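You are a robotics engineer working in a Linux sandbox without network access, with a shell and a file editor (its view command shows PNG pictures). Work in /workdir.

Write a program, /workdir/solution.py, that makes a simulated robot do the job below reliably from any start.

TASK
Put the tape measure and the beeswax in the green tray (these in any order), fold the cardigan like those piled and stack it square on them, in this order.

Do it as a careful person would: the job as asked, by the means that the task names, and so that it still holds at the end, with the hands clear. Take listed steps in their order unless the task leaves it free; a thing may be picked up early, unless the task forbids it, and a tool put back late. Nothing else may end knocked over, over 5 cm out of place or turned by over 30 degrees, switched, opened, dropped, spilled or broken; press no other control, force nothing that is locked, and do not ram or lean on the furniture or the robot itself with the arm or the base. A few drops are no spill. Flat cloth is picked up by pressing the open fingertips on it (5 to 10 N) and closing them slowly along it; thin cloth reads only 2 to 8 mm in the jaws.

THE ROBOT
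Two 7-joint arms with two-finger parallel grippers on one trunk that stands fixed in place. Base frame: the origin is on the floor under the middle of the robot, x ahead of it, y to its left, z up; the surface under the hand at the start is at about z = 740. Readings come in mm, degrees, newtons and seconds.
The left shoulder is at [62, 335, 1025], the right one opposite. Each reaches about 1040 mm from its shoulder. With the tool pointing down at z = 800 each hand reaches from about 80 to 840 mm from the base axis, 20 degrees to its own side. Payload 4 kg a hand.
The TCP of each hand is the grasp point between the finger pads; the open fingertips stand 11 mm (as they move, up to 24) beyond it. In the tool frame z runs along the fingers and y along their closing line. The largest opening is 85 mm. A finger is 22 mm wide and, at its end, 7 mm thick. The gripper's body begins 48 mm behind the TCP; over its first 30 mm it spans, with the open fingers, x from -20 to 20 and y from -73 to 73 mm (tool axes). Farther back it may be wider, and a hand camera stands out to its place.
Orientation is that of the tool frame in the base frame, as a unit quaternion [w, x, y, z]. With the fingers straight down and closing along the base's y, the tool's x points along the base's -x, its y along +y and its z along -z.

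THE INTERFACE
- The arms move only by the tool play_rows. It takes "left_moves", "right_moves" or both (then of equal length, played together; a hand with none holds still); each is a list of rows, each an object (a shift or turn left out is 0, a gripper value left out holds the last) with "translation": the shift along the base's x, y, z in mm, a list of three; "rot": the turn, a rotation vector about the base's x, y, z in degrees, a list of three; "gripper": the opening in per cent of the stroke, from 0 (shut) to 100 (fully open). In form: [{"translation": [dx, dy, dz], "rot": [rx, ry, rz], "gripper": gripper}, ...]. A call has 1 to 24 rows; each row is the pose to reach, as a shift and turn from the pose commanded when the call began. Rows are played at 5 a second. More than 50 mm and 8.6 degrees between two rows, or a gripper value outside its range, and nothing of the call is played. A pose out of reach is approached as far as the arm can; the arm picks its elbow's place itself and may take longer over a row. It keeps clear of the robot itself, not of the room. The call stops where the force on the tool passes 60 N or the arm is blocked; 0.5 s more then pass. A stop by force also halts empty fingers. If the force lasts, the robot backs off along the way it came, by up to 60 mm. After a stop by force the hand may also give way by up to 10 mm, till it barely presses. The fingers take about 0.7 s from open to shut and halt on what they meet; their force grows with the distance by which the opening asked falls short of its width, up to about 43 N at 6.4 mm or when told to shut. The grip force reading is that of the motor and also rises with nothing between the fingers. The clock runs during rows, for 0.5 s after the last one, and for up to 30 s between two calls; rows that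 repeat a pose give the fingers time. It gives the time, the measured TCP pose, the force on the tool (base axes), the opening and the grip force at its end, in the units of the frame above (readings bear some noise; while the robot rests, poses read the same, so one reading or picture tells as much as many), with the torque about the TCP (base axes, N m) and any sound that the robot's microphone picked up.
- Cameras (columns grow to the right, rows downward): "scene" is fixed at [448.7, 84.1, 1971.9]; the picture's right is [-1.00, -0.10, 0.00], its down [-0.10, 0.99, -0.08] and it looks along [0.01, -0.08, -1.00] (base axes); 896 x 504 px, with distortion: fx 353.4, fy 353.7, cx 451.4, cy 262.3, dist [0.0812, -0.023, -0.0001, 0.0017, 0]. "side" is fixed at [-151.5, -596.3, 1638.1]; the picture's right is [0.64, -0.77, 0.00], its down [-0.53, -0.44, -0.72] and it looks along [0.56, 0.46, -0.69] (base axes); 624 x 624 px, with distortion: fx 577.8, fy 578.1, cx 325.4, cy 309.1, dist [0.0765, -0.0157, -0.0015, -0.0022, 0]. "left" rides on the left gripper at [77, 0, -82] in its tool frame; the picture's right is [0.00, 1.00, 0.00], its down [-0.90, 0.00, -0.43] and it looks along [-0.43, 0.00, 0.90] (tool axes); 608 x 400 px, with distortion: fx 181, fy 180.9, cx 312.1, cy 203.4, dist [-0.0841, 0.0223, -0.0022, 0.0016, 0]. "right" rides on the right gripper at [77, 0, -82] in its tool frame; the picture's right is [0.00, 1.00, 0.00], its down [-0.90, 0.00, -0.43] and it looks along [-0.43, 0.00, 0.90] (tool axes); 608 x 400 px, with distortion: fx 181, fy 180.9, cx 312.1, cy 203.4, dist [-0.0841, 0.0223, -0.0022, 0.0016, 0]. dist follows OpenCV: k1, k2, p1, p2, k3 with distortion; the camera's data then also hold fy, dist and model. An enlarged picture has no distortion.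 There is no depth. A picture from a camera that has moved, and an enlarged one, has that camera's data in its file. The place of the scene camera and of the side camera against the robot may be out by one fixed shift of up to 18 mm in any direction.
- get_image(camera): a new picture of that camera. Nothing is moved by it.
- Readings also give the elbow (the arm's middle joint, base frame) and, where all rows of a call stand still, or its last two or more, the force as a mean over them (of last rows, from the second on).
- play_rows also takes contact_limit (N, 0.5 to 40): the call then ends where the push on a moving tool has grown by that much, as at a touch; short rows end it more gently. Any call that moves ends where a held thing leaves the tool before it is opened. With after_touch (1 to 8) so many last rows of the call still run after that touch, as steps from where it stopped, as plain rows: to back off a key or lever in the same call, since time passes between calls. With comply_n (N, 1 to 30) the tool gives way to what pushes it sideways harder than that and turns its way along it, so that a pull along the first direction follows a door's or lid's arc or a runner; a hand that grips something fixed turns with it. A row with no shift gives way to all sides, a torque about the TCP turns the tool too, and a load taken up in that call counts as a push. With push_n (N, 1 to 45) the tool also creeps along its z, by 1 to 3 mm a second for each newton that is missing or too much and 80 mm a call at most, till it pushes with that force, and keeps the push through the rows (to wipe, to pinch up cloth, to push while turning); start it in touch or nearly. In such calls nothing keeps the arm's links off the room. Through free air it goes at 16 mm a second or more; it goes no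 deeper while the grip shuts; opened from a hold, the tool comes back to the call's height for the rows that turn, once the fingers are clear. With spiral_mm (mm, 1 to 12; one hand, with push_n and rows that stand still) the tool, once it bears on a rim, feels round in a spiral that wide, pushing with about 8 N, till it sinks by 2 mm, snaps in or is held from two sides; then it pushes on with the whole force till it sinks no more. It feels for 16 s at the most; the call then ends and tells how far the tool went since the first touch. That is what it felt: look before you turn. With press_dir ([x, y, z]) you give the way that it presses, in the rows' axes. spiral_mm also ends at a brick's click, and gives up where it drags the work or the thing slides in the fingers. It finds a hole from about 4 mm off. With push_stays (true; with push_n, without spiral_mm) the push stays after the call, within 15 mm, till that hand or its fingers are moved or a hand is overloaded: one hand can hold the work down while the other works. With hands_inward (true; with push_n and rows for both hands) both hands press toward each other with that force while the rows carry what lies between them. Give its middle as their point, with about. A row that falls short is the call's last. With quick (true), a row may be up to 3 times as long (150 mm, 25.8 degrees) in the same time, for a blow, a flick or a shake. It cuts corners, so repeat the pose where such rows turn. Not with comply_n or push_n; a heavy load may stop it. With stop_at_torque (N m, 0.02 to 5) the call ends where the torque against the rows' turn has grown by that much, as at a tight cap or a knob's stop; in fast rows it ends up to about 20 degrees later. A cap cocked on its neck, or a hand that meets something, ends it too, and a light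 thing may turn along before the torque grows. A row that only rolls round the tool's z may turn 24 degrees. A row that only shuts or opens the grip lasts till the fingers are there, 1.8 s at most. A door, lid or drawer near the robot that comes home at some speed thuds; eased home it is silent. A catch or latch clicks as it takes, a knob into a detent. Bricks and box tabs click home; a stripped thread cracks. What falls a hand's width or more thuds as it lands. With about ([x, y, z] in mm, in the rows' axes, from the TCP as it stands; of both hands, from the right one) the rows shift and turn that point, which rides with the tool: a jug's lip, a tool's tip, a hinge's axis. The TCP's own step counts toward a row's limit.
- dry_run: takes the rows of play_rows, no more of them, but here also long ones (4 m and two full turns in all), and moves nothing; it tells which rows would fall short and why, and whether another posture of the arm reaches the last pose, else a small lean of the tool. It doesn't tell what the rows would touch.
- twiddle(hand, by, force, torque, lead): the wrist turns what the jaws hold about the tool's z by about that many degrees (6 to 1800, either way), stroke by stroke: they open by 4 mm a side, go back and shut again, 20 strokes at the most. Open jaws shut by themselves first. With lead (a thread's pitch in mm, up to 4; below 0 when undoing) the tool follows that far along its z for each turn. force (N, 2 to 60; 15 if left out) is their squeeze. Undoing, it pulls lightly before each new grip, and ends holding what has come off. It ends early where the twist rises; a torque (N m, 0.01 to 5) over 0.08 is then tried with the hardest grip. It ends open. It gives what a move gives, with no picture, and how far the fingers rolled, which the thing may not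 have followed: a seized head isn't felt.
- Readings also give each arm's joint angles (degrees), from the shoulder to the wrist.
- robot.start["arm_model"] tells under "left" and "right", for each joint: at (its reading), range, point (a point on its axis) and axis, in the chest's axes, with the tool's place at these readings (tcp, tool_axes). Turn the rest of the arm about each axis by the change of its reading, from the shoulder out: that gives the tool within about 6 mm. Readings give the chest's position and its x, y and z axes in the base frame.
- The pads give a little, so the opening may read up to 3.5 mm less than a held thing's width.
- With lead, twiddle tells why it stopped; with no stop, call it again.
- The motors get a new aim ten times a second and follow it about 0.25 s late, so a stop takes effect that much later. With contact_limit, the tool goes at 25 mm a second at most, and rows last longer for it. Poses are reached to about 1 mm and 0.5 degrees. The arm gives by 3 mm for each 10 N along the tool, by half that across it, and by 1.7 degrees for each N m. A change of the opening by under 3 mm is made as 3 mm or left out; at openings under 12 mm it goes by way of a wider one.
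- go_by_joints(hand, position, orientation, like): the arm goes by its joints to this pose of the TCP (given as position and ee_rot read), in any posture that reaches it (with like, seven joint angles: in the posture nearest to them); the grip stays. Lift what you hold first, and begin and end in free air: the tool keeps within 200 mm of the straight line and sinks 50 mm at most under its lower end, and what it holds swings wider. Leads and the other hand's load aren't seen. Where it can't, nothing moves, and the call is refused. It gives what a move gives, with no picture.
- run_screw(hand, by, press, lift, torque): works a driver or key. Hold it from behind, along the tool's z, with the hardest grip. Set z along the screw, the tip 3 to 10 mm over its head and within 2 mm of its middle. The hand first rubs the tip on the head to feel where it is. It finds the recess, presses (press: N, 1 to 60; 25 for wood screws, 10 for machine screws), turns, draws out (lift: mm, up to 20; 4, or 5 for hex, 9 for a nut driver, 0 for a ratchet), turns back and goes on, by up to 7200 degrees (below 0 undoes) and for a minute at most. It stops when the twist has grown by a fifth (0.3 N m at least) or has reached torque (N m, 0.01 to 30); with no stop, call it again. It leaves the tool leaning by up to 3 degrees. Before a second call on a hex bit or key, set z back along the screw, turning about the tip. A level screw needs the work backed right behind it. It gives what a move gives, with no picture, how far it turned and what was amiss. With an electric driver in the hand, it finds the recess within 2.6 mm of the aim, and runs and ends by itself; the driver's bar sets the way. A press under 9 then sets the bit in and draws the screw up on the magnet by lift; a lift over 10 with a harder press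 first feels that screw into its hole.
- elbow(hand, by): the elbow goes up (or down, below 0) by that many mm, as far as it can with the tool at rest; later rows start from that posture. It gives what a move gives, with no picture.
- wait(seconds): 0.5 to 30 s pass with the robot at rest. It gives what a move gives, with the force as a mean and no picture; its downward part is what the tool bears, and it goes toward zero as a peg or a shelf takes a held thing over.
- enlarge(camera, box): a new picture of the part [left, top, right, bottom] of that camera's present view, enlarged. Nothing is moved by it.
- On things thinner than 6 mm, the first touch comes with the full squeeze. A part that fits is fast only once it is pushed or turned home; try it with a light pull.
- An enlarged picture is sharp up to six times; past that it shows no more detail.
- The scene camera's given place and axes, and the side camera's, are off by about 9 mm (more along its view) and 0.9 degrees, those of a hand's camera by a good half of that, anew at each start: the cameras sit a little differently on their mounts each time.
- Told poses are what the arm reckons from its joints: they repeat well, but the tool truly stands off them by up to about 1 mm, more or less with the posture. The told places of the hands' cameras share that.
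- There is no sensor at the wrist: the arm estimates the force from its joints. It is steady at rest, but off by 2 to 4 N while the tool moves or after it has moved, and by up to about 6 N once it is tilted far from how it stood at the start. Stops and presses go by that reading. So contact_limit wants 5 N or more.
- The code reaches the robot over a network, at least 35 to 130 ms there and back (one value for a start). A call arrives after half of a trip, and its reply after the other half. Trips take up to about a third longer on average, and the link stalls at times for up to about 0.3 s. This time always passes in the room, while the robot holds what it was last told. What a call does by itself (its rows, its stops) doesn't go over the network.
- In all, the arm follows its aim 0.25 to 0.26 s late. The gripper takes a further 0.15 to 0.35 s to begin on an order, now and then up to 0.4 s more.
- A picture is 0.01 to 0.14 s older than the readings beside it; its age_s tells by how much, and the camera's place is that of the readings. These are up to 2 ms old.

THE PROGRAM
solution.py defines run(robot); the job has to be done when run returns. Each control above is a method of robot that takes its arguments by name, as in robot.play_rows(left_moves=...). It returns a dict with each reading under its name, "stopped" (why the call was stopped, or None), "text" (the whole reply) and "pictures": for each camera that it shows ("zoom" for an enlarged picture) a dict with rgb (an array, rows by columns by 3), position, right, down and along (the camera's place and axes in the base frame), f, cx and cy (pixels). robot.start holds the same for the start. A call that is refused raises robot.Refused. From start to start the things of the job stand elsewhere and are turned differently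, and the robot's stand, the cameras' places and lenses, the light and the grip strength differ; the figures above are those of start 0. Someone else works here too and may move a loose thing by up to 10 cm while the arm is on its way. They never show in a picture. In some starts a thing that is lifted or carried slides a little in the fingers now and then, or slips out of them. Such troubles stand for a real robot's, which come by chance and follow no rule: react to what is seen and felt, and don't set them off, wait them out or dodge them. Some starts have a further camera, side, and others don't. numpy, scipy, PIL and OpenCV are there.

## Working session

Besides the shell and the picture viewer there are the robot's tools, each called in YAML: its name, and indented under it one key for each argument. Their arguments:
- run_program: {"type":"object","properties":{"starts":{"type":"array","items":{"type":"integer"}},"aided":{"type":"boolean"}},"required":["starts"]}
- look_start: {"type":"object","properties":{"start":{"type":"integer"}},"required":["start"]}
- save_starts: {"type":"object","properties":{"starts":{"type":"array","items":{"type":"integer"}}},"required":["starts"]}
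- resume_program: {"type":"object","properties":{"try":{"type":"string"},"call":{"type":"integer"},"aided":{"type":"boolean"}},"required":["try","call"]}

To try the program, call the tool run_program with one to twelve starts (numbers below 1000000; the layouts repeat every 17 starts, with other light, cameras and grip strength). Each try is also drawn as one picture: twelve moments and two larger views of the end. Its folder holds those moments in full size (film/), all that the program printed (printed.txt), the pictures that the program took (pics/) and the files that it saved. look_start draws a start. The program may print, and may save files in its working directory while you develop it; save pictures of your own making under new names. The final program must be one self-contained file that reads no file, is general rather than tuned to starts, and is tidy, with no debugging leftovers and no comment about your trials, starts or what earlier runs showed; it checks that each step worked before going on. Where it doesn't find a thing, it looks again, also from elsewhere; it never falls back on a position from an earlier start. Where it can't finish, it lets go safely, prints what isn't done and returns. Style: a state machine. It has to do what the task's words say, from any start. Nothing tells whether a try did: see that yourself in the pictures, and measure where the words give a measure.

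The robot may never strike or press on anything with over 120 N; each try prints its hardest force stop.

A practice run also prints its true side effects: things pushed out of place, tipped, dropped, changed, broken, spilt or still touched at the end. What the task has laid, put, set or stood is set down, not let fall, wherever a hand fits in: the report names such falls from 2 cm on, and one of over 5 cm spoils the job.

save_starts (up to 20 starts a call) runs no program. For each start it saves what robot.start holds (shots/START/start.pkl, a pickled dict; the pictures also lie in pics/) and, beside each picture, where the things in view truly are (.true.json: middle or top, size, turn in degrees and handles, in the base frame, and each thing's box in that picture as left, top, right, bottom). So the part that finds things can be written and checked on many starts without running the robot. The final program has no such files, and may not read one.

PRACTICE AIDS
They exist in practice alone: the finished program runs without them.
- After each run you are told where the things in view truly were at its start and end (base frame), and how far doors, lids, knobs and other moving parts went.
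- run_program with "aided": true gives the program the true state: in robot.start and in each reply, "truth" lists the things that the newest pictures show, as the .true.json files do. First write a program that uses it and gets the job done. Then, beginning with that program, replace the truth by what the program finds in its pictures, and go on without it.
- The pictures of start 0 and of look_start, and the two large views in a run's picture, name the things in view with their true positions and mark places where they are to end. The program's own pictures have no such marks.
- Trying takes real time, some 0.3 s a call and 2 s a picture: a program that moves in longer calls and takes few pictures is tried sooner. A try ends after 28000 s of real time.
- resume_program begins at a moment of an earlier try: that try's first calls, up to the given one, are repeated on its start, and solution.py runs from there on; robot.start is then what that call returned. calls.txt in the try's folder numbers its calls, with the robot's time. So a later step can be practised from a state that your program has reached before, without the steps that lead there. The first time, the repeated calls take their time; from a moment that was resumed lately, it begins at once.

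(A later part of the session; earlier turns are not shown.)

```bash
cd /workdir && cat src/b_eyes.py src/c_cloth.py
```

```text
# ---------------------------------------------------------------- seeing

class Camera:
    """A hand camera's picture, with the camera's pose corrected by how it sits on its mount."""

    def __init__(self, picture, opening, mount=(0.0,) * 6):
        self.picture, self.opening = picture, opening
        told = np.array([picture["right"], picture["down"], picture["along"]], float).T
        self.axes = told @ Rot.from_rotvec(np.radians(mount[3:])).as_matrix()
        self.place = np.array(picture["position"], float) + told @ np.array(mount[:3])

    def slopes(self, points):
        """The rays to points, as their right and down parts for each unit along the view."""
        rays = (np.asarray(points, float) - self.place) @ self.axes
        depth = np.maximum(rays[..., 2], 1e-3)
        return rays[..., 0] / depth, rays[..., 1] / depth

    def pixels(self, x, y):
        picture = self.picture
        k1, k2, p1, p2, k3 = picture.get("dist", (0,) * 5)
        r2 = x * x + y * y
        scale = 1 + r2 * (k1 + r2 * (k2 + r2 * k3))
        column = x * scale + 2 * p1 * x * y + p2 * (r2 + 2 * x * x)
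        row = y * scale + 2 * p2 * x * y + p1 * (r2 + 2 * y * y)
        return (picture["cx"] + picture["f"] * column,
                picture["cy"] + picture.get("fy", picture["f"]) * row)

    def on_fingers(self, x, y):
        """Which rays meet the camera's own gripper."""
        toward = np.maximum(0.43 + 0.9 * y, 1e-3)
        short = 108 - 0.13 * self.opening - 64 * (0.9 - 0.43 * y) / toward
        aside = np.abs(64 * x / toward)
        return (short > 0) & (aside < self.opening / 2 + 14 + 0.9 * short)


class View:
    """A picture redrawn as a plan of the level z, with its colours told from the table's."""

    def __init__(self, camera, z, centre, radius, edge=0.0, cell=1.5):
        self.camera, self.z, self.edge, self.cell = camera, z, edge, cell
        steps = np.arange(-radius, radius + cell, cell)
        self.grid = np.stack(np.meshgrid(centre[0] + steps, centre[1] + steps, indexing="ij"), -1)
        x, y = camera.slopes(np.dstack([self.grid, np.full(self.grid.shape[:2], z)]))
        x, y = np.clip(x, -4, 4), np.clip(y, -4, 4)
        columns, rows = (part.astype(np.float32) for part in camera.pixels(x, y))
        photo = np.ascontiguousarray(camera.picture["rgb"], np.float32)
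        self.seen = ((columns > 1) & (columns < photo.shape[1] - 2) & (rows > 1)
                     & (rows < photo.shape[0] - 2) & ~camera.on_fingers(x, y))
        self.rgb = cv2.remap(cv2.GaussianBlur(photo, (0, 0), 0.7), columns, rows, cv2.INTER_LINEAR)
        red, green, blue = np.log(self.rgb + 4).transpose(2, 0, 1)
        red, yellow = red - green, green - blue
        wood = (self.seen & (np.abs(red - 0.13) < 0.19) & (np.abs(yellow - 0.27) < 0.15)
                & (green > 4.4))
        if wood.sum() < 100:
            raise Trouble("the table is not in view")
        self.red, self.yellow, self.light = (part - np.median(part[wood])
                                             for part in (red, yellow, green))

    def colour(self, name):
        red, yellow, light = self.red, self.yellow, self.light
        glare, dark = self.rgb[..., 0] > 243, np.maximum(-light, 0)
        if name == "grey":
            mask = (yellow + 0.2 * red < -0.145) & (red > -0.36) & ~glare
            mask &= self.grid[..., 0] > self.edge
        elif name in ("orange", "yellow"):
            waxen = (yellow > 0.31) & (red < 0.3 * yellow)
            mask = (red + yellow > 0.2 + 0.6 * dark) & (yellow > 0.1) & (waxen == (name == "yellow"))
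        elif name == "green":
            mask = (red < -0.36) & (yellow > -0.12)
        else:
            mask = (np.abs(red + 0.02) < 0.17) & (np.abs(yellow) < 0.13) & (light > -0.8)
            mask |= glare & (np.abs(red) < 0.24) & (yellow < 0.2)
        return mask & self.seen

    def disc(self, diameter):
        size = int(diameter / self.cell) | 1
        return cv2.getStructuringElement(cv2.MORPH_ELLIPSE, (size, size))

    def blobs(self, name, least_width=4.5):
        """The patches of a colour, as masks, the largest first."""
        mask = cv2.morphologyEx(self.colour(name).astype(np.uint8), cv2.MORPH_OPEN,
                                self.disc(least_width))
        _, labels, stats, _ = cv2.connectedComponentsWithStats(mask, connectivity=4)
        order = 1 + np.argsort(-stats[1:, cv2.CC_STAT_AREA])
        return [labels == label for label in order[:12]]

    def area(self, mask):
        return mask.sum() * self.cell ** 2

    def whole(self, mask):
        """Whether a patch lies wholly in view."""
        rim = ndimage.binary_dilation(mask, iterations=2)
        return rim[1:-1, 1:-1].sum() == rim.sum() and bool(self.seen[rim].all())

    def sample(self, values, points):
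        index = (np.asarray(points, float)[..., :2] - self.grid[0, 0]) / self.cell
        return ndimage.map_coordinates(values.astype(np.float32), np.moveaxis(index, -1, 0), order=1)

    def cloth(self, near, least_width=4.5):
        """The points of the piece of grey cloth that covers most of the area round a place."""
        close = np.linalg.norm(self.grid - near[:2], axis=-1) < 70
        piece = max(self.blobs("grey"), key=lambda mask: (mask & close).sum(), default=None)
        if piece is None or self.area(piece & close) < 1500:
            raise Trouble("there is no cloth where it should be")
        piece = cv2.morphologyEx(ndimage.binary_fill_holes(piece).astype(np.uint8), cv2.MORPH_OPEN,
                                 self.disc(least_width), borderValue=0)
        labels, count = ndimage.label(piece)
        if count == 0:
            raise Trouble("the cloth is too narrow")
        best = 1 + np.argmax(ndimage.sum(close, labels, range(1, count + 1)))
        return self.grid[labels == best]

    def table_edge(self, place):
        """The x at which the table ends toward the robot, in line with a place."""
        band = np.abs(self.grid[0, :, 1] - place[1]) < 100
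        bare = ndimage.binary_opening(self.colour("wood")[:, band].mean(1) > 0.7, np.ones(5))
        if not bare.any() or self.grid[bare.argmax(), 0, 0] > place[0]:
            raise Trouble("the table's edge is not in view")
        return self.grid[bare.argmax(), 0, 0]

    def buttons(self):
        """The middles of the small bright spots that lie on grey cloth."""
        spot, ground = (cv2.GaussianBlur(self.light, (0, 0), size / self.cell) for size in (3, 11))
        rise = spot - ground
        peaks = (rise > 0.13) & (rise == cv2.dilate(rise, self.disc(30))) & self.seen
        grey, ring = self.colour("grey"), np.array([level(a)[:2] for a in range(0, 360, 20)])
        found = []
        for i, j in np.argwhere(peaks):
            place, reach = self.grid[i, j], int(12 / self.cell)
            around = self.sample(self.light, place + 14 * ring)
            if (spot[i, j] - around.max() < 0.13 or min(i, j) < reach
                    or self.sample(grey, place + 20 * ring).mean() < 0.85):
                continue
            window = np.s_[i - reach:i + reach + 1, j - reach:j + reach + 1]
            weight = np.maximum(self.light[window] - (spot[i, j] + np.median(around)) / 2, 0)
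            found.append(np.tensordot(weight, self.grid[window], 2) / weight.sum())
        return np.array(found).reshape(-1, 2)

    def row(self, least, most):
        """The longest row of buttons in view, if it has a fitting number of them."""
        row = button_row(self.buttons())
        return row if least <= len(row) <= most else None

    def tray(self):
        """The tray's frame, with u along its short side, if it is wholly in view."""
        for mask in self.blobs("green", 3)[:1]:
            frame, length, width = rectangle(self.grid[mask])
            if self.whole(mask) and 90 < min(length, width) and max(length, width) < 200:
                return Frame(frame.origin, wrap(frame.heading + (90 if length > width else 0), 180))
        return None

    def thing(self, thing):
        """The place of a thing that is told by its colour and size, if it is wholly in view."""
        for mask in self.blobs(thing.colour, 10):
            if thing.least_area < self.area(mask) < thing.most_area and self.whole(mask):
                return at(self.grid[mask].mean(0), 0)
        return None


def button_row(buttons):
    """The longest row of buttons: evenly spaced and in a line."""
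    best = buttons[:0]
    for first in buttons:
        for second in buttons:
            if not 50 < np.linalg.norm(second - first) < 90:
                continue
            row = [first, second]
            while True:
                misses = np.linalg.norm(buttons - (2 * row[-1] - row[-2]), axis=1)
                if misses.min() > 14:
                    break
                row.append(buttons[misses.argmin()])
            if len(row) > len(best):
                best = np.array(row)
    return best


def meeting_point(rays):
    """The point nearest to all rays, each given by two of its points."""
    across = [np.eye(3) - np.outer(unit(end - start), unit(end - start)) for start, end in rays]
    return np.linalg.solve(sum(across), sum(a @ start for a, (start, _) in zip(across, rays)))


def rectangle(points, heading=0.0):
    """The smallest rectangle round points: its frame, nearest to heading, its length and width."""
    turn = cv2.minAreaRect(points.astype(np.float32))[2]
    frame = Frame((0, 0), heading + wrap(turn - heading, 90))
    u, v = frame.local(points)
    middle = frame.point((u.min() + u.max()) / 2, (v.min() + v.max()) / 2)
    return Frame(middle, frame.heading), np.ptp(u), np.ptp(v)


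class Eyes:
    """Takes pictures with the hand cameras and knows how these sit on their mounts."""

    def __init__(self, arms):
        self.arms = arms
        self.mounts = {hand: np.zeros(6) for hand in HANDS}
        self.edge = 0.0  # the x of the table's near edge, once it is known

    def shoot(self, hand, place, z, radius=300):
        picture = self.arms.robot.get_image(camera=hand)["pictures"][hand]
        camera = Camera(picture, self.arms.width(hand), self.mounts[hand])
        return View(camera, z, place, radius, self.edge)

    def look(self, hand, place, z, yaw=90, height=260, radius=300):
        """Looks down on a place with one hand, while the other keeps out of its way."""
        yaw, other = SIDE[hand] * yaw, OTHER[hand]
        ways = {hand: [Way(at(place, TABLE + height) + 57 * level(yaw), upright(yaw))]}
        clear = SIDE[other] * max(SIDE[other] * place[1] + 340, 150)
        if SIDE[other] * (clear - self.arms.tip(other)[1]) > 50:
            ways[other] = [Way(np.array([450, clear, TABLE + 220]), upright(SIDE[other] * 100))]
        self.arms.move(ways)
        return self.shoot(hand, place, z, radius)

    def calibrate(self, views, marks):
        """Finds the mounts for which all (hand, view) pairs agree on the buttons near marks."""
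        sights = []
        for hand, view in views:
            buttons = view.buttons()
            gaps = np.linalg.norm(buttons[:, None] - marks[None], axis=-1)
            rows, columns = np.nonzero(gaps < 28)
            if len(rows):
                spots = np.column_stack([buttons[rows], np.full(len(rows), view.z)])
                sights.append((hand, view.camera.picture, columns, view.camera.slopes(spots)))
        counts = Counter(hand for hand, _, columns, _ in sights if len(columns) >= 2)
        if min(counts[hand] for hand in HANDS) < 3:
            raise Trouble("too few pictures show the buttons")

        def misfit(values):
            mounts, places = dict(zip(HANDS, values[:12].reshape(2, 6))), values[12:].reshape(-1, 3)
            parts = [values[:12] / np.tile([4, 4, 5, 0.45, 0.45, 0.45], 2),
                     (places[:, 2] - TABLE - 5) / 2, (places[:, :2] - marks).ravel() / 50]
            for hand, picture, columns, seen in sights:
                slopes = Camera(picture, 0, mounts[hand]).slopes(places[columns])
                parts.append(np.subtract(slopes, seen).ravel() / 0.002)
            return np.concatenate(parts)

        start = np.concatenate([np.zeros(12), *(at(mark, TABLE + 5) for mark in marks)])
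        fit = least_squares(misfit, start, loss="soft_l1", f_scale=2, max_nfev=40)
        self.mounts = dict(zip(HANDS, fit.x[:12].reshape(2, 6)))


# ---------------------------------------------------------------- handling cloth

def fold_over(arms, hand, place, target, yaws, height, opening, further=lambda: 0):
    """One hand pinches the cloth at place and lays it over to target, along an arc.

    Before it lets go, it draws the cloth on by as much as further() then asks for.
    """
    place, target = at(place, TABLE + 8), at(target, TABLE + 16)
    back, closing = unit(at(place - target, 0)), level(yaws[0] + 90)
    first = level_reach(hand, place, upright(yaws[0]))
    last = leaning(back, 15) * level_reach(hand, target, upright(yaws[1]))
    arms.move({hand: [Way(place + 66 * Z, first, opening), Way(place, first)]})
    if not arms.pinch({hand: -np.sign(closing @ back) * closing}, opening):
        raise Trouble("the pinch caught no cloth")
    start, turn = arms.tip(hand), (last * first.inv()).as_rotvec()
    count = int(6 + np.linalg.norm(target - start) / 45)
    arms.move({hand: [Way(start + (target - start) * (1 - np.cos(np.pi * k)) / 2
                          + height * np.sin(np.pi * k) * Z, Rot.from_rotvec(k * turn) * first)
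                      for k in np.arange(1, count + 1) / count]})
    more = further() if arms.gripping(hand) else 0
    if more > 5:
        arms.move({hand: [Way(target - k * more * back + up * Z, last)
                          for k, up in ((0.3, 12), (0.8, 12), (1, 0))]})
    arms.grip({hand: 25})
    arms.move({hand: [arms.shifted(hand, shift - 10 * back) for shift in ([-5, 0, 20], [-50, 0, 70])]})


class Hold:
    """Both hands on one edge of the cloth, their cameras inward and their wrists leant apart.

    The edge faces along a frame's u (facing 1) or against it (facing -1) and falls back to both
    sides by slope. A station is the point between the hands, their heading, how far the edge has
    been turned over, and how much of that turn the fingers have made with it.
    """

    def __init__(self, arms, facing, slope, lean=20):
        self.arms, self.facing, self.slope, self.lean = arms, facing, facing * slope, lean
        self.station, self.half_span, self.opening = None, None, None

    def rot(self, hand, heading, turn, pitch):
        side = SIDE[hand]
        rest = about(level(side * self.slope), -side * self.lean) * upright(side * (90 + self.slope))
        return (about(Z, heading) * about(Y, -self.facing * turn)
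                * about(level(side * self.slope + 90), self.facing * (turn - pitch)) * rest)

    def outward(self, hand, heading):
        return self.facing * level(heading + SIDE[hand] * self.slope)

    def take(self, frame, edges, opening, inside, pitch=0, floor=TABLE):
        """Pinches at each hand's (u, v) of the edge, with the inner finger that far inside."""
        ways = {}
        for hand, edge in edges.items():
            place = (frame.point(*edge, floor + 12)
                     + (opening / 2 - inside) * self.outward(hand, frame.heading))
            rot = level_reach(hand, place, self.rot(hand, frame.heading, 0, pitch))
            ways[hand] = [Way(place + 90 * Z + 30 * SIDE[hand] * frame.v, rot, opening),
                          Way(place + 20 * Z, rot), Way(place, rot)]
        self.arms.move(ways)
        if not self.arms.pinch({hand: -self.outward(hand, frame.heading) for hand in HANDS}, opening):
            raise Trouble("the pinch caught no cloth")
        left, right = (self.arms.tip(hand) for hand in HANDS)
        self.opening, self.half_span = opening, np.linalg.norm(left - right) / 2
        self.station = np.array([*(left + right) / 2, frame.heading, 0, pitch])
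        return Frame(self.station[:3], frame.heading)

    def go(self, frame, stations, step=30):
        """Goes through stations given in a frame as (u, height over the table, turn, pitch)."""
        ways = {hand: [] for hand in HANDS}
        for u, height, turn, pitch in stations:
            station = np.array([*frame.point(u, 0, TABLE + height), frame.heading, turn, pitch])
            parts = int(abs(station[3] - self.station[3]) // 15) + 1
            for x, y, z, *angles in np.linspace(self.station, station, parts + 1)[1:]:
                for hand in HANDS:
                    tip = [x, y, z] + SIDE[hand] * self.half_span * level(angles[0] + 90)
                    ways[hand].append(Way(tip, self.rot(hand, *angles)))
            self.station = station
        self.arms.move(ways, step)
        if min(self.arms.width(hand) for hand in HANDS) < HELD:
            raise Trouble("the cloth slipped out of the fingers")

    def release(self):
        """Lets go of the edge as it lies, turned over or not, and lifts the hands off it."""
        frame = Frame(self.station[:3], self.station[3])
        if self.station[4] > 90:
            self.arms.grip({hand: 21 for hand in HANDS})
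            away = -30 * self.facing * frame.u + 12 * Z
        else:
            self.arms.unpinch({hand: self.outward(hand, frame.heading) for hand in HANDS},
                              self.opening)
            away = 35 * Z
        self.arms.move({hand: [self.arms.shifted(hand, away + SIDE[hand] * aside * frame.v + up * Z)
                               for aside, up in ((8, 0), (35, 65))] for hand in HANDS})
```

```bash
cd /workdir && head -c 29000 src/d_job.py
```

```text
# ---------------------------------------------------------------- the job

Thing = namedtuple("Thing", "name colour width least_area most_area")
THINGS = (Thing("tape measure", "orange", 52, 1500, 4200), Thing("beeswax", "yellow", 42, 750, 2800))
CLOTH = TABLE + 4  # the level of cloth that lies flat
COLLAR_X = 412.0  # where the collar has to lie for the hands to reach every fold
SHOULDER_V = 140.0  # how far from the cardigan's middle its shoulders are held
HALF_WIDTH = 80.0  # of the cardigan with its sides folded in
TRAY = (49.0, 74.0)  # half its width and half its length, inside
TRIES = 4


class Job:
    """A state machine: each state is a method that does one step and returns the next state."""

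    def __init__(self, robot):
        self.robot, self.arms = robot, Arms(robot)
        self.eyes = Eyes(self.arms)
        self.loose, self.tries = list(THINGS), Counter()
        self.folded = self.stacked = False
        self.middle = np.array([550.0, 0.0, 0.0])  # of the cardigan as it was found
        self.pile = self.tray = None
        self.free_end = 1  # of the tray
        self.frame = None  # of the cardigan while it is folded
        self.packet = None  # the folded cardigan's length and where the hands take it
        self.goal = None  # the frame of the pile's top
        self.sides = list(HANDS)  # that are still to be folded in

    def work(self, state):
        failures = Counter()
        while state and failures[state] < TRIES:
            try:
                state = state()
            except (Trouble, self.robot.Refused) as trouble:
                print(f"{state.__name__}: {trouble}")
                failures[state] += 1
                self.let_go()
        for thing in self.loose:
            print(f"Not done: the {thing.name} is not in the tray.")
        if not self.folded:
            print("Not done: the cardigan is not folded.")
        if not self.stacked:
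            print("Not done: the cardigan is not stacked square on the pile.")

    def let_go(self):
        """Lowers what the hands hold until it rests, opens them and lifts them clear."""
        arms = self.arms

        def to_height(hands, height, keep):
            return {hand: [arms.shifted(hand, keep(TABLE + height - arms.tip(hand)[2], 0) * Z)]
                    for hand in hands}

        try:
            busy = [hand for hand in HANDS if arms.gripping(hand)]
            if busy:
                arms.move(to_height(busy, 100, min))
                arms.move(to_height(busy, 5, min), contact_limit=8)
            arms.grip({hand: min(arms.width(hand) + 22, STROKE) for hand in HANDS})
            arms.move(to_height(HANDS, 180, max))
            arms.stand_by()
        except (Trouble, self.robot.Refused) as trouble:
            print(f"let_go: {trouble}")

    def count_try(self, step, most):
        self.tries[step] += 1
        if self.tries[step] > most:
            raise Trouble(f"{step} keeps going wrong")

    # ---- finding things

    def hand_for(self, place):
        return "left" if place[1] > self.middle[1] else "right"

    def search(self, name, find, z, side, last_seen=None):
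        """Looks where a thing was last seen, then all over the table, beginning on one side."""
        places = [] if last_seen is None else [last_seen]
        places += [self.middle + [ahead, side * aside, 0] for aside in (320, 0, -320)
                   for ahead in (30, -130, 170)]
        for place in places:
            found = find(self.eyes.look(self.hand_for(place), place, z, height=240, radius=340))
            if found is not None:
                return found
        raise Trouble(f"the {name} is nowhere to be seen")

    def survey(self):
        """Finds the cardigan and the pile, and by the buttons how the cameras sit on the hands."""
        self.arms.stand_by()
        row = self.search("cardigan", lambda view: view.row(4, 9), CLOTH, -1, self.middle)
        self.middle = at(row.mean(0), 0)
        posts = ((30, 230), (90, 110), (165, 230), (90, 260))
        views = [(hand, self.eyes.look(hand, self.middle, CLOTH, yaw, height))
                 for hand in ("right", "left") for yaw, height in posts]
        self.eyes.calibrate(views, row)
        self.eyes.edge = self.eyes.shoot("left", self.middle, TABLE, 330).table_edge(self.middle)
        self.pile = at(self.search("pile", self.pile_buttons, TABLE + 50, 1).mean(0), TABLE + 50)
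        return self.put_away

    def pile_buttons(self, view):
        spots = view.buttons()
        row = button_row(spots[np.abs(spots[:, 1] - self.middle[1]) > 170])
        return row if len(row) == 2 else None

    def measure_pile(self):
        """The frame of the pile; two views of its buttons give the level of its top."""
        place = self.search("pile", self.pile_buttons, self.pile[2], 1, self.pile).mean(0)
        rays = []
        for shift in (-100, 15):
            view = self.eyes.look(self.hand_for(place), at(place, 0) + shift * X, self.pile[2],
                                  height=210, radius=260)
            row = self.pile_buttons(view)
            if row is None:
                raise Trouble("the pile's buttons are not in view")
            rays.append((view.camera.place, at(row.mean(0), view.z)))
        self.pile = meeting_point(rays)
        view = View(view.camera, self.pile[2] - 10, self.pile, 220, self.eyes.edge)
        frame, length, width = rectangle(view.cloth(self.pile, 40))
        if not (140 < length < 230 and 140 < width < 230):
            raise Trouble("the pile's outline is not clear")
        return frame

    # ---- the tape measure and the beeswax

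    def put_away(self):
        """Looks whether the next loose thing is in the tray, and puts it there if it is not."""
        thing, side = self.loose[0], -np.sign(self.pile[1] - self.middle[1])
        self.tray = self.search("tray", View.tray, TABLE + 24, side, self.tray and self.tray.origin)
        hand = self.hand_for(self.tray.origin)
        view = self.eyes.look(hand, self.tray.origin, TABLE + 12, height=240, radius=340)
        if self.draw_off_tray(hand, view):
            return self.put_away
        place = view.thing(thing)
        if place is None:
            place = self.search(thing.name, lambda view: view.thing(thing), TABLE + 12, side)
        u, v = self.tray.local(place)
        if max(abs(u) - TRAY[0], abs(v) - TRAY[1]) + thing.width / 2 > 10:
            self.count_try(f"putting the {thing.name} away", 8)
            self.set_down(hand, thing, self.pick_up(hand, thing, place))
            return self.put_away
        self.loose.pop(0)
        self.free_end = -1 if v > 0 else 1
        if self.loose:
            return self.put_away
        return None if self.stacked else self.turn_over

    def draw_off_tray(self, hand, view):
        """Draws a sleeve that lies over the tray back to the cardigan; tells whether one did."""
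        u, v = self.tray.local(view.grid)
        outside = np.maximum(np.abs(u) - TRAY[0], np.abs(v) - TRAY[1])
        for cloth in view.blobs("grey", 15):
            near = cloth & (np.abs(outside - 60) < 10)
            if view.area(cloth & (outside < 0)) > 200 and view.area(near) > 400:
                self.count_try("drawing the sleeve off the tray", 3)
                place = at(view.grid[near].mean(0), 0)
                fold_over(self.arms, hand, place, place + 140 * unit(self.middle - place),
                          (SIDE[hand] * 135,) * 2, 60, 40)
                return True
        return False

    def pick_up(self, hand, thing, place):
        """Grips a thing where the fingers have room, and tells the yaw of the grip."""
        arms, opening = self.arms, thing.width + 26
        for _ in range(3):
            view = self.eyes.look(hand, place, TABLE + 12, height=100, radius=200)
            guess, place = place, view.thing(thing)
            if place is None:
                raise Trouble(f"the {thing.name} has gone from its place")
            if np.linalg.norm(place - guess) < 30:
                break
        free = view.colour("wood") | (view.grid[..., 0] < self.eyes.edge + 5)

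        def hindrance(yaw):
            spots = [place + way * (opening / 2 + out) * level(yaw + 90) + aside * level(yaw)
                     for way in (-1, 1) for out in (-2, 6, 14) for aside in (-12, 0, 12)]
            return 1 - view.sample(free, spots).mean() + abs(abs(yaw) - 90) / 400

        yaw = min(SIDE[hand] * np.arange(15, 181, 15), key=hindrance)
        grasp = at(place, TABLE + 6)
        rot = level_reach(hand, grasp, upright(yaw))
        arms.move({hand: [Way(grasp - 40 * rot.apply(Z), rot, opening)]})
        if arms.move({hand: [Way(grasp, rot)]}, contact_limit=12):
            raise Trouble(f"the fingers met something on their way round the {thing.name}")
        arms.grip({hand: 0})
        arms.move({hand: [arms.shifted(hand, 36 * Z)]})
        if abs(arms.width(hand) - thing.width) > 10:
            raise Trouble(f"the {thing.name} is not in the fingers")
        return yaw

    def set_down(self, hand, thing, yaw):
        """Carries the held thing just over the rim and sets it in the free end of the tray."""
        arms, held = self.arms, self.arms.width(hand)
        rot = about(Z, SIDE[hand] * 90 + self.tray.heading - yaw) * arms.rot(hand)
        spot = self.tray.point(0, self.free_end * 36, arms.tip(hand)[2])
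        before = Frame(spot, self.tray.heading).point(-105, SIDE[hand] * 75, spot[2])
        arms.move({hand: [Way(before, rot)]}, step=35)
        view = self.eyes.shoot(hand, spot, TABLE + 12, 200)
        ring = [spot + (thing.width / 2 + 4) * level(angle) for angle in range(0, 360, 15)]
        if view.sample(view.colour("green"), ring).mean() < 0.8:
            raise Trouble("the place in the tray is not free")
        arms.move({hand: [Way(spot, rot), Way(spot - 12 * Z, rot)]}, step=30)
        if arms.width(hand) < held - 10:
            raise Trouble(f"the {thing.name} slipped out of the fingers")
        arms.move({hand: [Way(spot - 36 * Z, rot)]}, contact_limit=6)
        arms.grip({hand: held + 10})
        arms.move({hand: [arms.shifted(hand, 70 * Z)]})

    # ---- the cardigan

    def open_cardigan(self, middle):
        """The points of the open cardigan, from one view of each side."""
        return np.vstack([self.eyes.look(hand, middle + SIDE[hand] * 50 * Y, CLOTH).cloth(middle, 12)
                          for hand in ("right", "left")])

    def lay_anew(self, frame, points, facing, goal):
        """Lifts the cardigan by its shoulders and lays it out with its collar at goal.

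        With its collar along the frame's u (facing 1) it is turned over on the way.
        """
        u, v = frame.local(points)
        length = np.ptp(extent(u, v, 0, 60))
        hold = Hold(self.arms, facing, 24)
        edges = {hand: (facing * extent(facing * u, v, SIDE[hand] * SHOULDER_V, 1.5)[1],
                        SIDE[hand] * SHOULDER_V) for hand in HANDS}
        grip = hold.take(frame, edges, 38, 30)
        turns, pitches = {1: ((120, 170, 180), (20, 40, 35)), -1: ((60, 10, 0), (0, 0, 0))}[facing]
        hold.go(grip, [(-15 * facing, 44, 0, 0), (-60 * facing, 210, 80, pitches[0])], 35)
        hem, top = length + 13, length - 35
        hold.go(goal, [(hem, top, 90, pitches[1])] * 7, 35)
        hold.go(goal, [(hem - 45, top - 45, 90, pitches[1]), (hem - 200, top - 195, turns[0], pitches[1]),
                       (73, 35, turns[1], pitches[2]), (48, 14, turns[2], pitches[2])], 28)
        hold.release()

    def turn_over(self):
        """Lays the cardigan on its face with its collar near, after a quarter turn if need be."""
        row = self.search("cardigan", lambda view: view.row(4, 9), CLOTH, -1, self.middle)
        frame = Frame(row.mean(0), heading_of(row[-1] - row[0]))
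        points = self.open_cardigan(frame.origin)
        u, v = frame.local(points)
        ends = [np.mean([extent(u, v, side * aside, 8) for side in (-1, 1)], 0) for aside in (48, 110)]
        collar = wrap(frame.heading + (0 if (ends[0] - ends[1]).sum() > 0 else 180))
        between = (self.pile[1] + self.tray.origin[1]) / 2
        if abs(collar) > 115:
            self.count_try("turning the cardigan round", 2)
            self.middle = np.array([self.eyes.edge + 195, between, 0])
            hem = np.sign(wrap(collar + 180)) * 90 if abs(collar) < 150 else np.sign(between) * 90
            self.lay_anew(Frame(frame.origin, wrap(collar + 180)), points, -1,
                          Frame(self.middle - 183 * level(hem), hem))
            return self.turn_over
        self.frame = Frame((max(COLLAR_X, self.eyes.edge + 26), between), 0)
        self.lay_anew(Frame(frame.origin, collar), points, 1, self.frame)
        return self.check_lay

    def check_lay(self):
        """Looks whether the cardigan lies flat on its face, and lays it out again if not."""
        points = self.open_cardigan(self.frame.point(180, 0))
        u, v = self.frame.local(points)
        tips = np.array([points[band][u[band].argmin()] for band in (abs(v - 50) < 35, abs(v + 50) < 35)])
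        ahead, aside = np.abs(tips[0] - tips[1])
        if ahead < 16 and 75 < aside < 115 and np.ptp(extent(u, v, 0, 60)) > 350:
            self.frame = Frame(tips.mean(0), 0)
        elif self.tries["laying out"] < 2:
            self.count_try("laying out", 2)
            self.lay_anew(self.frame, points, -1, self.frame)
            return self.check_lay
        return self.fold_sides

    def outline(self, hand, aside):
        """The points of the cardigan on its face, in its frame."""
        middle = self.frame.point(180, 0)
        return self.frame.local(
            self.eyes.look(hand, middle + SIDE[hand] * aside * Y, CLOTH).cloth(middle, 12))

    def fold_sides(self):
        """Makes the next fold that a side needs: the sleeve, the shoulder, then the lower part."""
        hand = self.sides[0]
        side = SIDE[hand]
        u, v = self.outline(hand, 50)
        v = side * v

        def fold(part, place, target, yaws, *how):
            self.count_try(f"folding the {hand} {part}", 5)
            ends = [self.frame.point(along, side * aside) for along, aside in (place, target)]
            fold_over(self.arms, hand, *ends, side * np.array(yaws), *how)
            return self.fold_sides

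        def too_wide():
            view = self.eyes.shoot(hand, self.frame.point(160, 0), TABLE + 14, 240)
            along, aside = self.frame.local(view.grid[view.colour("wood")])
            aside = side * aside[(np.abs(along - 160) < 25) & (side * aside > 50)]
            return min(2 * (np.sort(aside)[30] - HALF_WIDTH), 45) if len(aside) > 100 else 0

        if extent(v, u, 300, 65)[1] > 168:
            sleeve = (v > 150) & (u > 235)
            cuff = sleeve & (u > u[v > 160].max() - 25)
            place = (u[cuff].max() - 11, max(v[cuff].mean(), v[cuff].max() - 24))
            return fold("sleeve", place, (65, 40), (90, 148), 100, 34)
        if extent(v, u, 110, 50)[1] > HALF_WIDTH + 35:
            edge = extent(v, u, 112, 8)[1]
            return fold("shoulder", (112, edge - 17), (104, 2 * HALF_WIDTH + 25 - edge), (180, 180),
                        0.37 * edge, 42, too_wide)
        lower, earlier = u > 200, self.tries[f"folding the {hand} side"]
        if v[lower].max() > HALF_WIDTH + 14 + 4 * earlier:
            along = min(u[lower & (v > v[lower].max() - 3)].mean(), 315)
            edge = extent(v, u, along, 11)[1]
            return fold("side", (along, edge + 2 - 4 * earlier),
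                        (along, 2 * HALF_WIDTH + 10 - 12 * earlier - edge), (180, 180), 45, 34)
        self.sides.pop(0)
        return self.fold_sides if self.sides else self.fold_in_half

    def fold_in_half(self):
        """Draws the folded strip nearer by its shoulders and lays them on its hem."""
        u, v = self.outline("right", 0)
        right, left = extent(v, u, 35, 15)
        edges = {hand: (extent(u, v, aside - SIDE[hand] * 8, 5)[0], aside - SIDE[hand] * 4)
                 for hand, aside in zip(HANDS, (left, right))}
        hem = self.frame.point(extent(u, v, 0, 40)[1], 0)
        hold = Hold(self.arms, -1, 25)
        grip = hold.take(self.frame, edges, 42, 35)
        span, drag = grip.local(hem)[0], hem[0] - 610
        hold.go(grip, [(-20, 20, 0, 0)])
        hold.half_span += 5
        start = Frame(grip.point(-drag, 0), grip.heading)
        hold.go(start, [(along * span, max(height * span, 22), 180 * along, pitch)
                        for along, height, pitch in ((0, 0, 0), (0.1, 0.15, 0), (0.25, 0.28, 0),
                                                     (0.42, 0.46, 5), (0.6, 0.46, 10))])
        view = self.eyes.shoot("left", start.point(span, 0), CLOTH, 150)
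        hem = extent(*start.local(view.cloth(start.point(span - 10, 0))), 0, 30)[1]
        end = hem - 37
        hold.go(start, [(end - 0.2 * span, 0.26 * span, 144, 25),
                        (end - 0.07 * span, 0.15 * span, 167, 35), (end, 18, 180, 35)], 25)
        hold.release()
        self.frame = Frame(start.point(hem - 88, 0), start.heading)
        self.folded = True
        return self.stack

    def stack(self):
        """Takes the folded cardigan from the table and lays it on the pile."""
        self.goal = self.measure_pile()
        view = self.eyes.look("left", self.frame.origin, TABLE + 10, height=200, radius=200)
        points = view.cloth(self.frame.origin, 12)
        if not len(view.buttons()):
            raise Trouble("the cardigan's buttons are not on top")
        self.frame, length, _ = rectangle(points)
        u, v = self.frame.local(points)
        self.packet = length, {hand: (extent(u, v, SIDE[hand] * 62, 11)[1], SIDE[hand] * 66)
                               for hand in HANDS}
        hold, grip = self.lift_packet(TABLE)
        view = self.eyes.shoot("left", grip.origin, CLOTH, 240)
        left_behind = [grip.point(ahead, aside) for ahead in (0, 12, 24) for aside in range(-60, 61, 20)]
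        if view.sample(view.colour("grey"), left_behind).mean() > 0.35:
            hold.go(grip, [(-10, 45, 0, 0), (0, 12, 0, 0)])
            hold.release()
            raise Trouble("the hem was left on the table")
        hold.go(grip, [(-90, 220, 0, 0)])
        self.lay_packet(hold, grip, self.goal)
        return self.check_stack

    def lift_packet(self, floor):
        """Takes all layers at the collar end, and lifts them until the packet stands on its fold."""
        hold, rise = Hold(self.arms, 1, 12, 22), floor - TABLE
        grip = hold.take(self.frame, self.packet[1], 56, 49, -5, floor)
        hold.half_span += 3
        hold.go(grip, [(-10, rise + 45, 0, 0), (-90, rise + 145, 0, 0)])
        return hold, grip

    def lay_packet(self, hold, grip, goal):
        """Sets the packet's fold down on the pile, and draws the rest out flat toward the collar."""
        ahead, aside = self.frame.local(grip.origin)
        near, rise = -self.packet[0] / 2, self.pile[2] - TABLE
        hang, path = rise + ahead - near, Frame(goal.point(0, aside), goal.heading)
        hold.go(path, [(near + 5, hang + 30, 0, 0)] * 2, 35)
        hold.go(path, [(near + 13, hang, 0, 0), (near + 66, hang - 55, 0, 0),
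                       (ahead - 17, rise + 32, 0, 0), (ahead + 6, rise + 12, 0, 0)], 20)
        hold.release()
        self.frame = goal

    def check_stack(self):
        """Looks whether the packet lies square on the pile, and lays it again if it overhangs."""
        view = self.eyes.look("left", self.goal.origin, self.pile[2] + 18, height=240, radius=240)
        u, v = self.goal.local(view.cloth(self.goal.origin, 12))
        miss = np.array([u.max() + u.min(), v.max() + v.min()])
        if np.abs(miss).max() > 22:
            self.count_try("stacking", 2)
            goal = Frame(self.frame.point(*-miss), self.goal.heading)
            self.lay_packet(*self.lift_packet(self.pile[2]), goal)
            return self.check_stack
        if max(np.ptp(u), np.ptp(v)) > 215 or not (np.abs(self.goal.local(view.buttons())[1]) < 25).any():
            raise Trouble("the cardigan does not lie neatly on the pile")
        self.stacked, self.loose = True, list(THINGS)
        return self.put_away


def run(robot):
    job = Job(robot)
    job.work(job.survey)
```

```bash
cd /workdir && cat build.py && cat dev/hooks.py && ls dev tmp && ls -d */ && cat tmp/end.py tmp/vw.py tmp/lay.py
```

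```text
"""build.py [final] [stop=a,b] [from=TRY:STATE[:N],...] [extra=file,...]"""
import sys,glob,ast,re
opt=dict(a.split('=',1) if '=' in a else (a,1) for a in sys.argv[1:])
src=''.join(open(f).read().rstrip('\n')+'\n\n\n' for f in sorted(glob.glob('/workdir/src/*.py'))).rstrip('\n')+'\n'
if 'final' not in opt:
    res=[]
    for spec in opt['from'].split(',') if 'from' in opt else []:
        t,s,*n=spec.split(':'); n=int(n[0]) if n else 0
        L=[l for l in open(f'/workdir/runs/{t}/states.txt') if l.split("'")[1]==s][n].strip()
        T=[l for l in open(f'/workdir/runs/{t}/log.txt') if l.startswith(f'STATE {s} ')][n].split()[5]
        res.append(f'({T}, {t!r}, {L})'); print(t,'resume at call',L.split(',')[0][1:],'t',T)
    states=[m for m in re.findall(r'return (?:self\.\w+ if [^\n]* else )?self\.(\w+)\n',src)+re.findall(r'return self\.(\w+) if',src)+["survey","turn_over"]]
    src+=f"\nSTATES={sorted(set(states))!r}\nSTOP_AT={opt.get('stop','').split(',')!r}\nRESUMES=[{', '.join(res)}]\n"
    if 'extra' in opt: src+=''.join(open(f'/workdir/dev/{f}.py').read() for f in opt['extra'].split(','))
    src+=open('/workdir/dev/hooks.py').read()
compile(src,'solution.py','exec'); open('/workdir/solution.py','w').write(src)


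# ================================================================ development hooks
import time as _time, pickle as _pickle, functools as _ft, builtins as _b, traceback as _tb, base64 as _b64
np.set_printoptions(precision=1, suppress=True, linewidth=200)
_log = open("log.txt", "w"); _t0 = _time.time(); _J = {"n": 0, "calls": 0, "views": []}
def note(*a):
    _log.write(" ".join(("%.1f" % x if isinstance(x, float) else str(x)) for x in a) + "\n"); _log.flush()
def print(*a):
    note("PRINT", *a); _b.print(*a)
def _draw(v):
    im = np.clip(v.rgb[:, :, ::-1] * (190 / np.percentile(v.rgb[v.seen], 85)), 0, 255).astype(np.uint8).copy(); im[~v.seen] //= 2
    return im
_shoot = Eyes.shoot
def _shoot2(self, hand, place, z, radius=300):
    v = _shoot(self, hand, place, z, radius)
    _J["n"] += 1; name = "v%02d_%s" % (_J["n"], _J.get("state", ""))
    note("  view", name, hand, np.array(place, float), z)
    _pickle.dump(dict(pic={k: x for k, x in v.camera.picture.items()}, opening=v.camera.opening, mount=self.mounts[hand], z=z, place=np.array(place, float), radius=radius, edge=self.edge), open(name + ".pkl", "wb"))
    return v
Eyes.shoot = _shoot2
_play = Arms._play
def _play2(self, rows, **o):
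    try:
        return _play(self, rows, **o)
    finally:
        L = self.reading
        note("    play t=%.1f n=%d" % (L["t"], len(next(iter(rows.values())))), *o.items(), L["stopped"] or "", *["| %s %s miss %.0f F%s w%.1f gf%.0f" % (h[0], self.tip(h).round(), np.linalg.norm(self.tip(h) - rows[h][-1].tip), np.round(L[h + "_wrist_force"]), L[h + "_gripper_width"], L[h + "_grip_force"]) for h in rows])
        if not L["stopped"] and "push_n" not in o and any(np.linalg.norm(self.tip(h) - rows[h][-1].tip) > 12 for h in rows):
            note("      TEXT", [l for l in L["text"].split("\n") if "joint" in l or "elbow" in l or not l.startswith(("left_", "right_", "chest", "t:"))])
Arms._play = _play2
class _Count:
    def __init__(s, r): s._r = r
    def __getattr__(s, k):
        f = getattr(s._r, k)
        if k in ("start", "Refused"): return f
        def g(**kw):
            _J["calls"] += 1; return f(**kw)
        return g
def _flat(x):
    if isinstance(x, Frame): return ("F", x.origin.tolist(), float(x.heading))
    if isinstance(x, np.ndarray): return ("A", x.tolist())
    if isinstance(x, np.floating): return float(x)
    if isinstance(x, tuple): return ("T", [_flat(y) for y in x])
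    if isinstance(x, dict): return ("D", {k: _flat(y) for k, y in x.items()})
    return x
def _unflat(x):
    if isinstance(x, tuple) and x[0] == "F": return Frame(x[1], x[2])
    if isinstance(x, tuple) and x[0] == "A": return np.array(x[1])
    if isinstance(x, tuple) and x[0] == "T": return tuple(_unflat(y) for y in x[1])
    if isinstance(x, tuple) and x[0] == "D": return {k: _unflat(y) for k, y in x[1].items()}
    return x
def _wrap(name):
    f = getattr(Job, name)
    @_ft.wraps(f)
    def g(self):
        _J["state"] = name
        mem = {k: _flat(v) for k, v in self.__dict__.items() if k not in ("robot", "arms", "eyes", "loose", "tries")}
        mem["_mounts"] = {h: m.tolist() for h, m in self.eyes.mounts.items()}; mem["_edge"] = float(self.eyes.edge)
        open("states.txt", "a").write(repr((_J["calls"], name, mem)) + "\n")
        note("STATE", name, "call", _J["calls"], "t", self.arms.reading["t"], "real %.0f" % (_time.time() - _t0))
        if name in STOP_AT: return None
        r = f(self)
        if name == "survey": note("  mounts", self.eyes.mounts, "edge", self.eyes.edge, "middle", self.middle, "pile", self.pile)
        if name == "put_away": note("  tray", self.tray.origin, self.tray.heading)
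        return r
    setattr(Job, name, g)
for _n in STATES:
    if callable(getattr(Job, _n, None)): _wrap(_n)
def _zoom(robot, cam, P, half):
    c = robot.start["pictures"].get(cam) or robot.get_image(camera=cam)["pictures"][cam]
    d = np.array(P, float) - c["position"]; z = d @ c["along"]
    u, v = c["cx"] + c["f"] * (d @ c["right"]) / z, c["cy"] + c["f"] * (d @ c["down"]) / z
    k = c["f"] * half / z; H, W = c["rgb"].shape[:2]
    return robot.enlarge(camera=cam, box=[int(max(0, u - k)), int(max(0, v - k)), int(min(W, u + k)), int(min(H, v + k))])
def _finish(job, robot):
    if not job.folded: return
    P = at(job.frame.origin, 805)
    job.arms.move({"left": [Way(at(P, 900) + [-230, 20, 0], leaning(X, 50) * upright(180))]})
    r = robot.get_image(camera="left")
    for t in r.get("truth", []):
        if "cardigan" in t["name"]: note("TRUTH", t)
    _pickle.dump(r["pictures"]["left"], open("end_left.pkl", "wb"))
    job.arms.stand_by()
    r = _zoom(robot, "side", P, 150); cv2.imwrite("end_side.png", r["pictures"]["zoom"]["rgb"][:, :, ::-1])
    if "_pat" in globals() and job.stacked: _J["state"] = "patted"; _pat(job, robot)
def run(robot):
    job = Job(_Count(robot)); _J["job"] = job
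    state = "survey"
    if RESUMES and robot.start["t"] > 1:
        _, _J["try"], (_J["calls"], state, mem) = min(RESUMES, key=lambda r: abs(r[0] - robot.start["t"]))
        note("RESUMED", _J["try"], robot.start["t"])
        job.eyes.mounts = {h: np.array(m) for h, m in mem.pop("_mounts").items()}; job.eyes.edge = mem.pop("_edge")
        if state != "put_away": job.loose = []
        for k, v in mem.items(): setattr(job, k, _unflat(v))
    try:
        job.work(getattr(job, state))
    except Exception:
        note(_tb.format_exc()); raise
    try: _finish(job, robot)
    except Exception: note(_tb.format_exc())
    note("END call", _J["calls"], "t", job.arms.reading["t"], "real %.0f" % (_time.time() - _t0))
dev:
cuff.py
e1.py
e10.py
e2.py
e3.py
e4.py
e5.py
e6.py
e7.py
e8.py
e9.py
flip.py
hooks.py
lib.py
pat.py
probe.py
snap.py
var.py

tmp:
a.png
b.png
c.png
col.py
col2.py
end.py
fin.py
geo.py
held.py
lay.py
m0.png
m1.png
m2.png
mont.py
src_020
t1.py
t2.py
tops.py
vw.py
dev/
pics/
runs/
shots/
src/
start0/
tmp/
"""end.py TRY... : final views"""
exec(open('/workdir/tmp/vw.py').read().split("if __name__")[0])
import os
ims=[]; H=300
for t in sys.argv[1:]:
  for d in sorted(glob.glob(f'/workdir/runs/{t}*')):
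    t=d.split('/')[-1]
    def one(pat,k,r,z=None):
        fs=sorted(glob.glob(f'{d}/v*_{pat}.pkl'))
        if not fs: return np.zeros((H,H,3),np.uint8)
        v=getview(t+'/',fs[max(-len(fs),min(k,len(fs)-1))].split('/')[-1][1:3],z,r,2*r/H); v.name=t; return draw(v,lines=False)
    ims+=[one('fold_sides',0,240),one('fold_in_half',0,210),one('stack',3,140) if len(glob.glob(f'{d}/v*_check_stack.pkl'))==0 else one('[0-9]*',0,1) if 0 else one('stack',3,140),one('check_stack',0,140,812)]
    if os.path.exists(d+'/end_side.png'):
        p=pickle.load(open(d+'/end_left.pkl','rb'))['rgb'][:,:,::-1]
        ims+=[cv2.resize(cv2.imread(d+'/end_side.png'),(H,H),interpolation=cv2.INTER_AREA),cv2.resize(np.ascontiguousarray(p[30:230,212:412]),(H,H))]
    else: ims+=[np.zeros((H,H,3),np.uint8)]*2
mont(ims,'/workdir/tmp/b.png',6,H)
"""vw.py out cols h TRY:n,n,n ... : draws saved views"""
import sys,glob,pickle; sys.path.insert(0,'/workdir/tmp')
from mont import mont
for f in sorted(glob.glob('/workdir/src/*.py')): exec(open(f).read())
np.set_printoptions(precision=1,suppress=True,linewidth=200)
def getview(t,n,z=None,radius=None,cell=1.5,place=None):
    f=glob.glob(f'/workdir/runs/{t}/v{int(n):02d}_*.pkl')[0]; d=pickle.load(open(f,'rb'))
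    v=View(Camera(d['pic'],d['opening'],d['mount']),z or d['z'],d['place'] if place is None else place,radius or d['radius'],d['edge'],cell); v.name=f.split('/')[-2]+' '+f.split('/')[-1][:-4]
    return v
def draw(v,marks=(),lines=True):
    im=np.clip(v.rgb[:,:,::-1]*(200/np.percentile(v.rgb[v.seen],85)),0,255).astype(np.uint8).copy(); im[~v.seen]//=2
    if lines:
      for n,c in (('grey',(255,0,0)),('orange',(0,0,255)),('yellow',(255,0,255)),('green',(255,255,0))):
        for b in v.blobs(n): cv2.drawContours(im,cv2.findContours(b.astype(np.uint8),cv2.RETR_LIST,cv2.CHAIN_APPROX_NONE)[0],-1,c,1)
      for p in list(v.buttons())+list(marks):
        i,j=(np.array(p)[:2]-v.grid[0,0])/v.cell; cv2.circle(im,(int(j+.5),int(i+.5)),6,(0,0,255),1)
    im=np.ascontiguousarray(im[::-1,::-1]); x1,y1=v.grid[-1,-1]; x0,y0=v.grid[0,0]
    for x in range(int(np.ceil(x0/50))*50,int(x1),50):
        r=int((x1-x)/v.cell)
        if x%100==0: cv2.putText(im,str(x),(2,r+4),0,0.35,(0,255,255),1,cv2.LINE_AA)
        for y in range(int(np.ceil(y0/50))*50,int(y1),50): cv2.circle(im,(int((y1-y)/v.cell),r),1,(0,0,255),-1)
    for y in range(int(np.ceil(y0/100))*100,int(y1),100): cv2.putText(im,str(y),(int((y1-y)/v.cell)-12,im.shape[0]-4),0,0.35,(0,255,255),1,cv2.LINE_AA)
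    cv2.putText(im,v.name,(30,12),0,0.4,(0,0,255),1,cv2.LINE_AA)
    return im
if __name__=='__main__':
    o=dict(a.split('=') for a in sys.argv[1:] if '=' in a); ims=[]
    for a in sys.argv[1:]:
        if '=' in a: continue
        t,ns=a.split(':')
        if not ns[0].isdigit() and ns[0]!='-': ns=[f.split('/')[-1][1:3] for f in sorted(glob.glob(f'/workdir/runs/{t}/v*_{ns}*.pkl'))]
        else: ns=ns.split(',')
        for n in ns:
            if int(n)<0: n=sorted(glob.glob(f'/workdir/runs/{t}/v*.pkl'))[int(n)].split('/')[-1][1:3]
            r=float(o['r']) if 'r' in o else None; h=int(o.get('h',400))
            v=getview(t+'/.',n,float(o['z']) if 'z' in o else None,r) if 0 else None
            d=pickle.load(open(glob.glob(f'/workdir/runs/{t}/v{int(n):02d}_*.pkl')[0],'rb')); rr=r or d['radius']
            v=View(Camera(d['pic'],d['opening'],d['mount']),float(o.get('z',d['z'])),d['place'],rr,d['edge'],2*rr/h); v.name=f'{t} {n}'
            ims.append(draw(v,lines=o.get('lines','1')=='1'))
    mont(ims,'/workdir/tmp/a.png',int(o.get('c',4)),int(o.get('h',400)))
"""lay.py RUN [state]: merged two-hand views"""
exec(open('/workdir/tmp/vw.py').read().split("if __name__")[0])
ims=[]; st=sys.argv[2] if len(sys.argv)>2 else 'check_lay'; H=int(sys.argv[3]) if len(sys.argv)>3 else 420
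for d in sorted(glob.glob(f'/workdir/runs/{sys.argv[1]}*')):
    t=d.split('/')[-1]; fs=sorted(glob.glob(f'{d}/v*_{st}.pkl'))
    for k in range(0,len(fs)-1,2):
        c=np.mean([pickle.load(open(f,'rb'))['place'] for f in fs[k:k+2]],0)
        a,b=[getview(t+'/',f.split('/')[-1][1:3],None,235,470/H,c) for f in fs[k:k+2]]; a.name=b.name=f'{t} {k//2}'
        A,B=draw(a,lines=False),draw(b,lines=False); A[:,:H//2]=B[:,:H//2]; ims.append(A)
mont(ims,'/workdir/tmp/c.png',1800//H,H)
```

View /workdir/start0/pics/000_side.png

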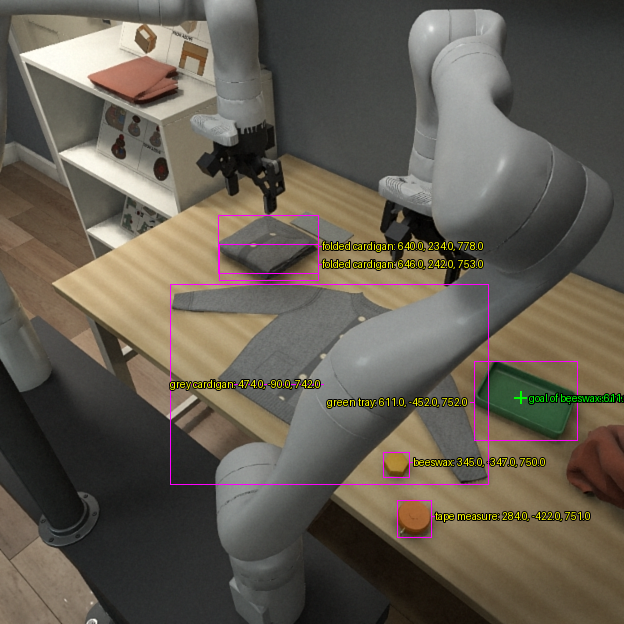

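```bash
cd /workdir && python3 tmp/end.py 023 && ls runs && ls runs/023_start0 | head -80
```

```text
002_start4
003_start1
003_start15
003_start4
004_start4
005_start1
005_start13
005_start15
005_start4
005_start7
006_start1
006_start13
006_start15
006_start4
007_start4
008_start4
009_start4
010_start4
011_start4
012_start4
013_start4
015_start14
015_start2
016_start14
016_start2
017_start2
017_start4
018_start10
018_start11
018_start2
018_start6
019_start10
019_start2
020_start10
020_start2
020_start6
020_start9
021_start10
022_start9
023_start0
023_start1
023_start12
023_start16
023_start2
023_start3
023_start5
023_start7
024_start0
calls.txt
end_left.pkl
end_side.png
film
film.png
log.txt
pics
printed.txt
solution.py
states.txt
v01_survey.pkl
v02_survey.pkl
v03_survey.pkl
v04_survey.pkl
v05_survey.pkl
v06_survey.pkl
v07_survey.pkl
v08_survey.pkl
v09_survey.pkl
v10_survey.pkl
v11_survey.pkl
v12_put_away.pkl
v13_put_away.pkl
v14_put_away.pkl
v15_put_away.pkl
v16_put_away.pkl
v17_put_away.pkl
v18_put_away.pkl
v19_put_away.pkl
v20_put_away.pkl
v21_put_away.pkl
v22_put_away.pkl
v23_put_away.pkl
v24_put_away.pkl
v25_turn_over.pkl
v26_turn_over.pkl
v27_turn_over.pkl
v28_check_lay.pkl
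v29_check_lay.pkl
v30_fold_sides.pkl
v31_fold_sides.pkl
v32_held.pkl
v33_fold_sides.pkl
v34_fold_sides.pkl
v35_fold_sides.pkl
v36_fold_sides.pkl
v37_held.pkl
v38_fold_sides.pkl
v39_fold_sides.pkl
v40_fold_in_half.pkl
v41_fold_in_half.pkl
v42_stack.pkl
v43_stack.pkl
v44_stack.pkl
v45_stack.pkl
v46_stack.pkl
v47_check_stack.pkl
v48_check_stack.pkl
v49_check_stack.pkl
v50_check_stack.pkl
v51_check_stack.pkl
```

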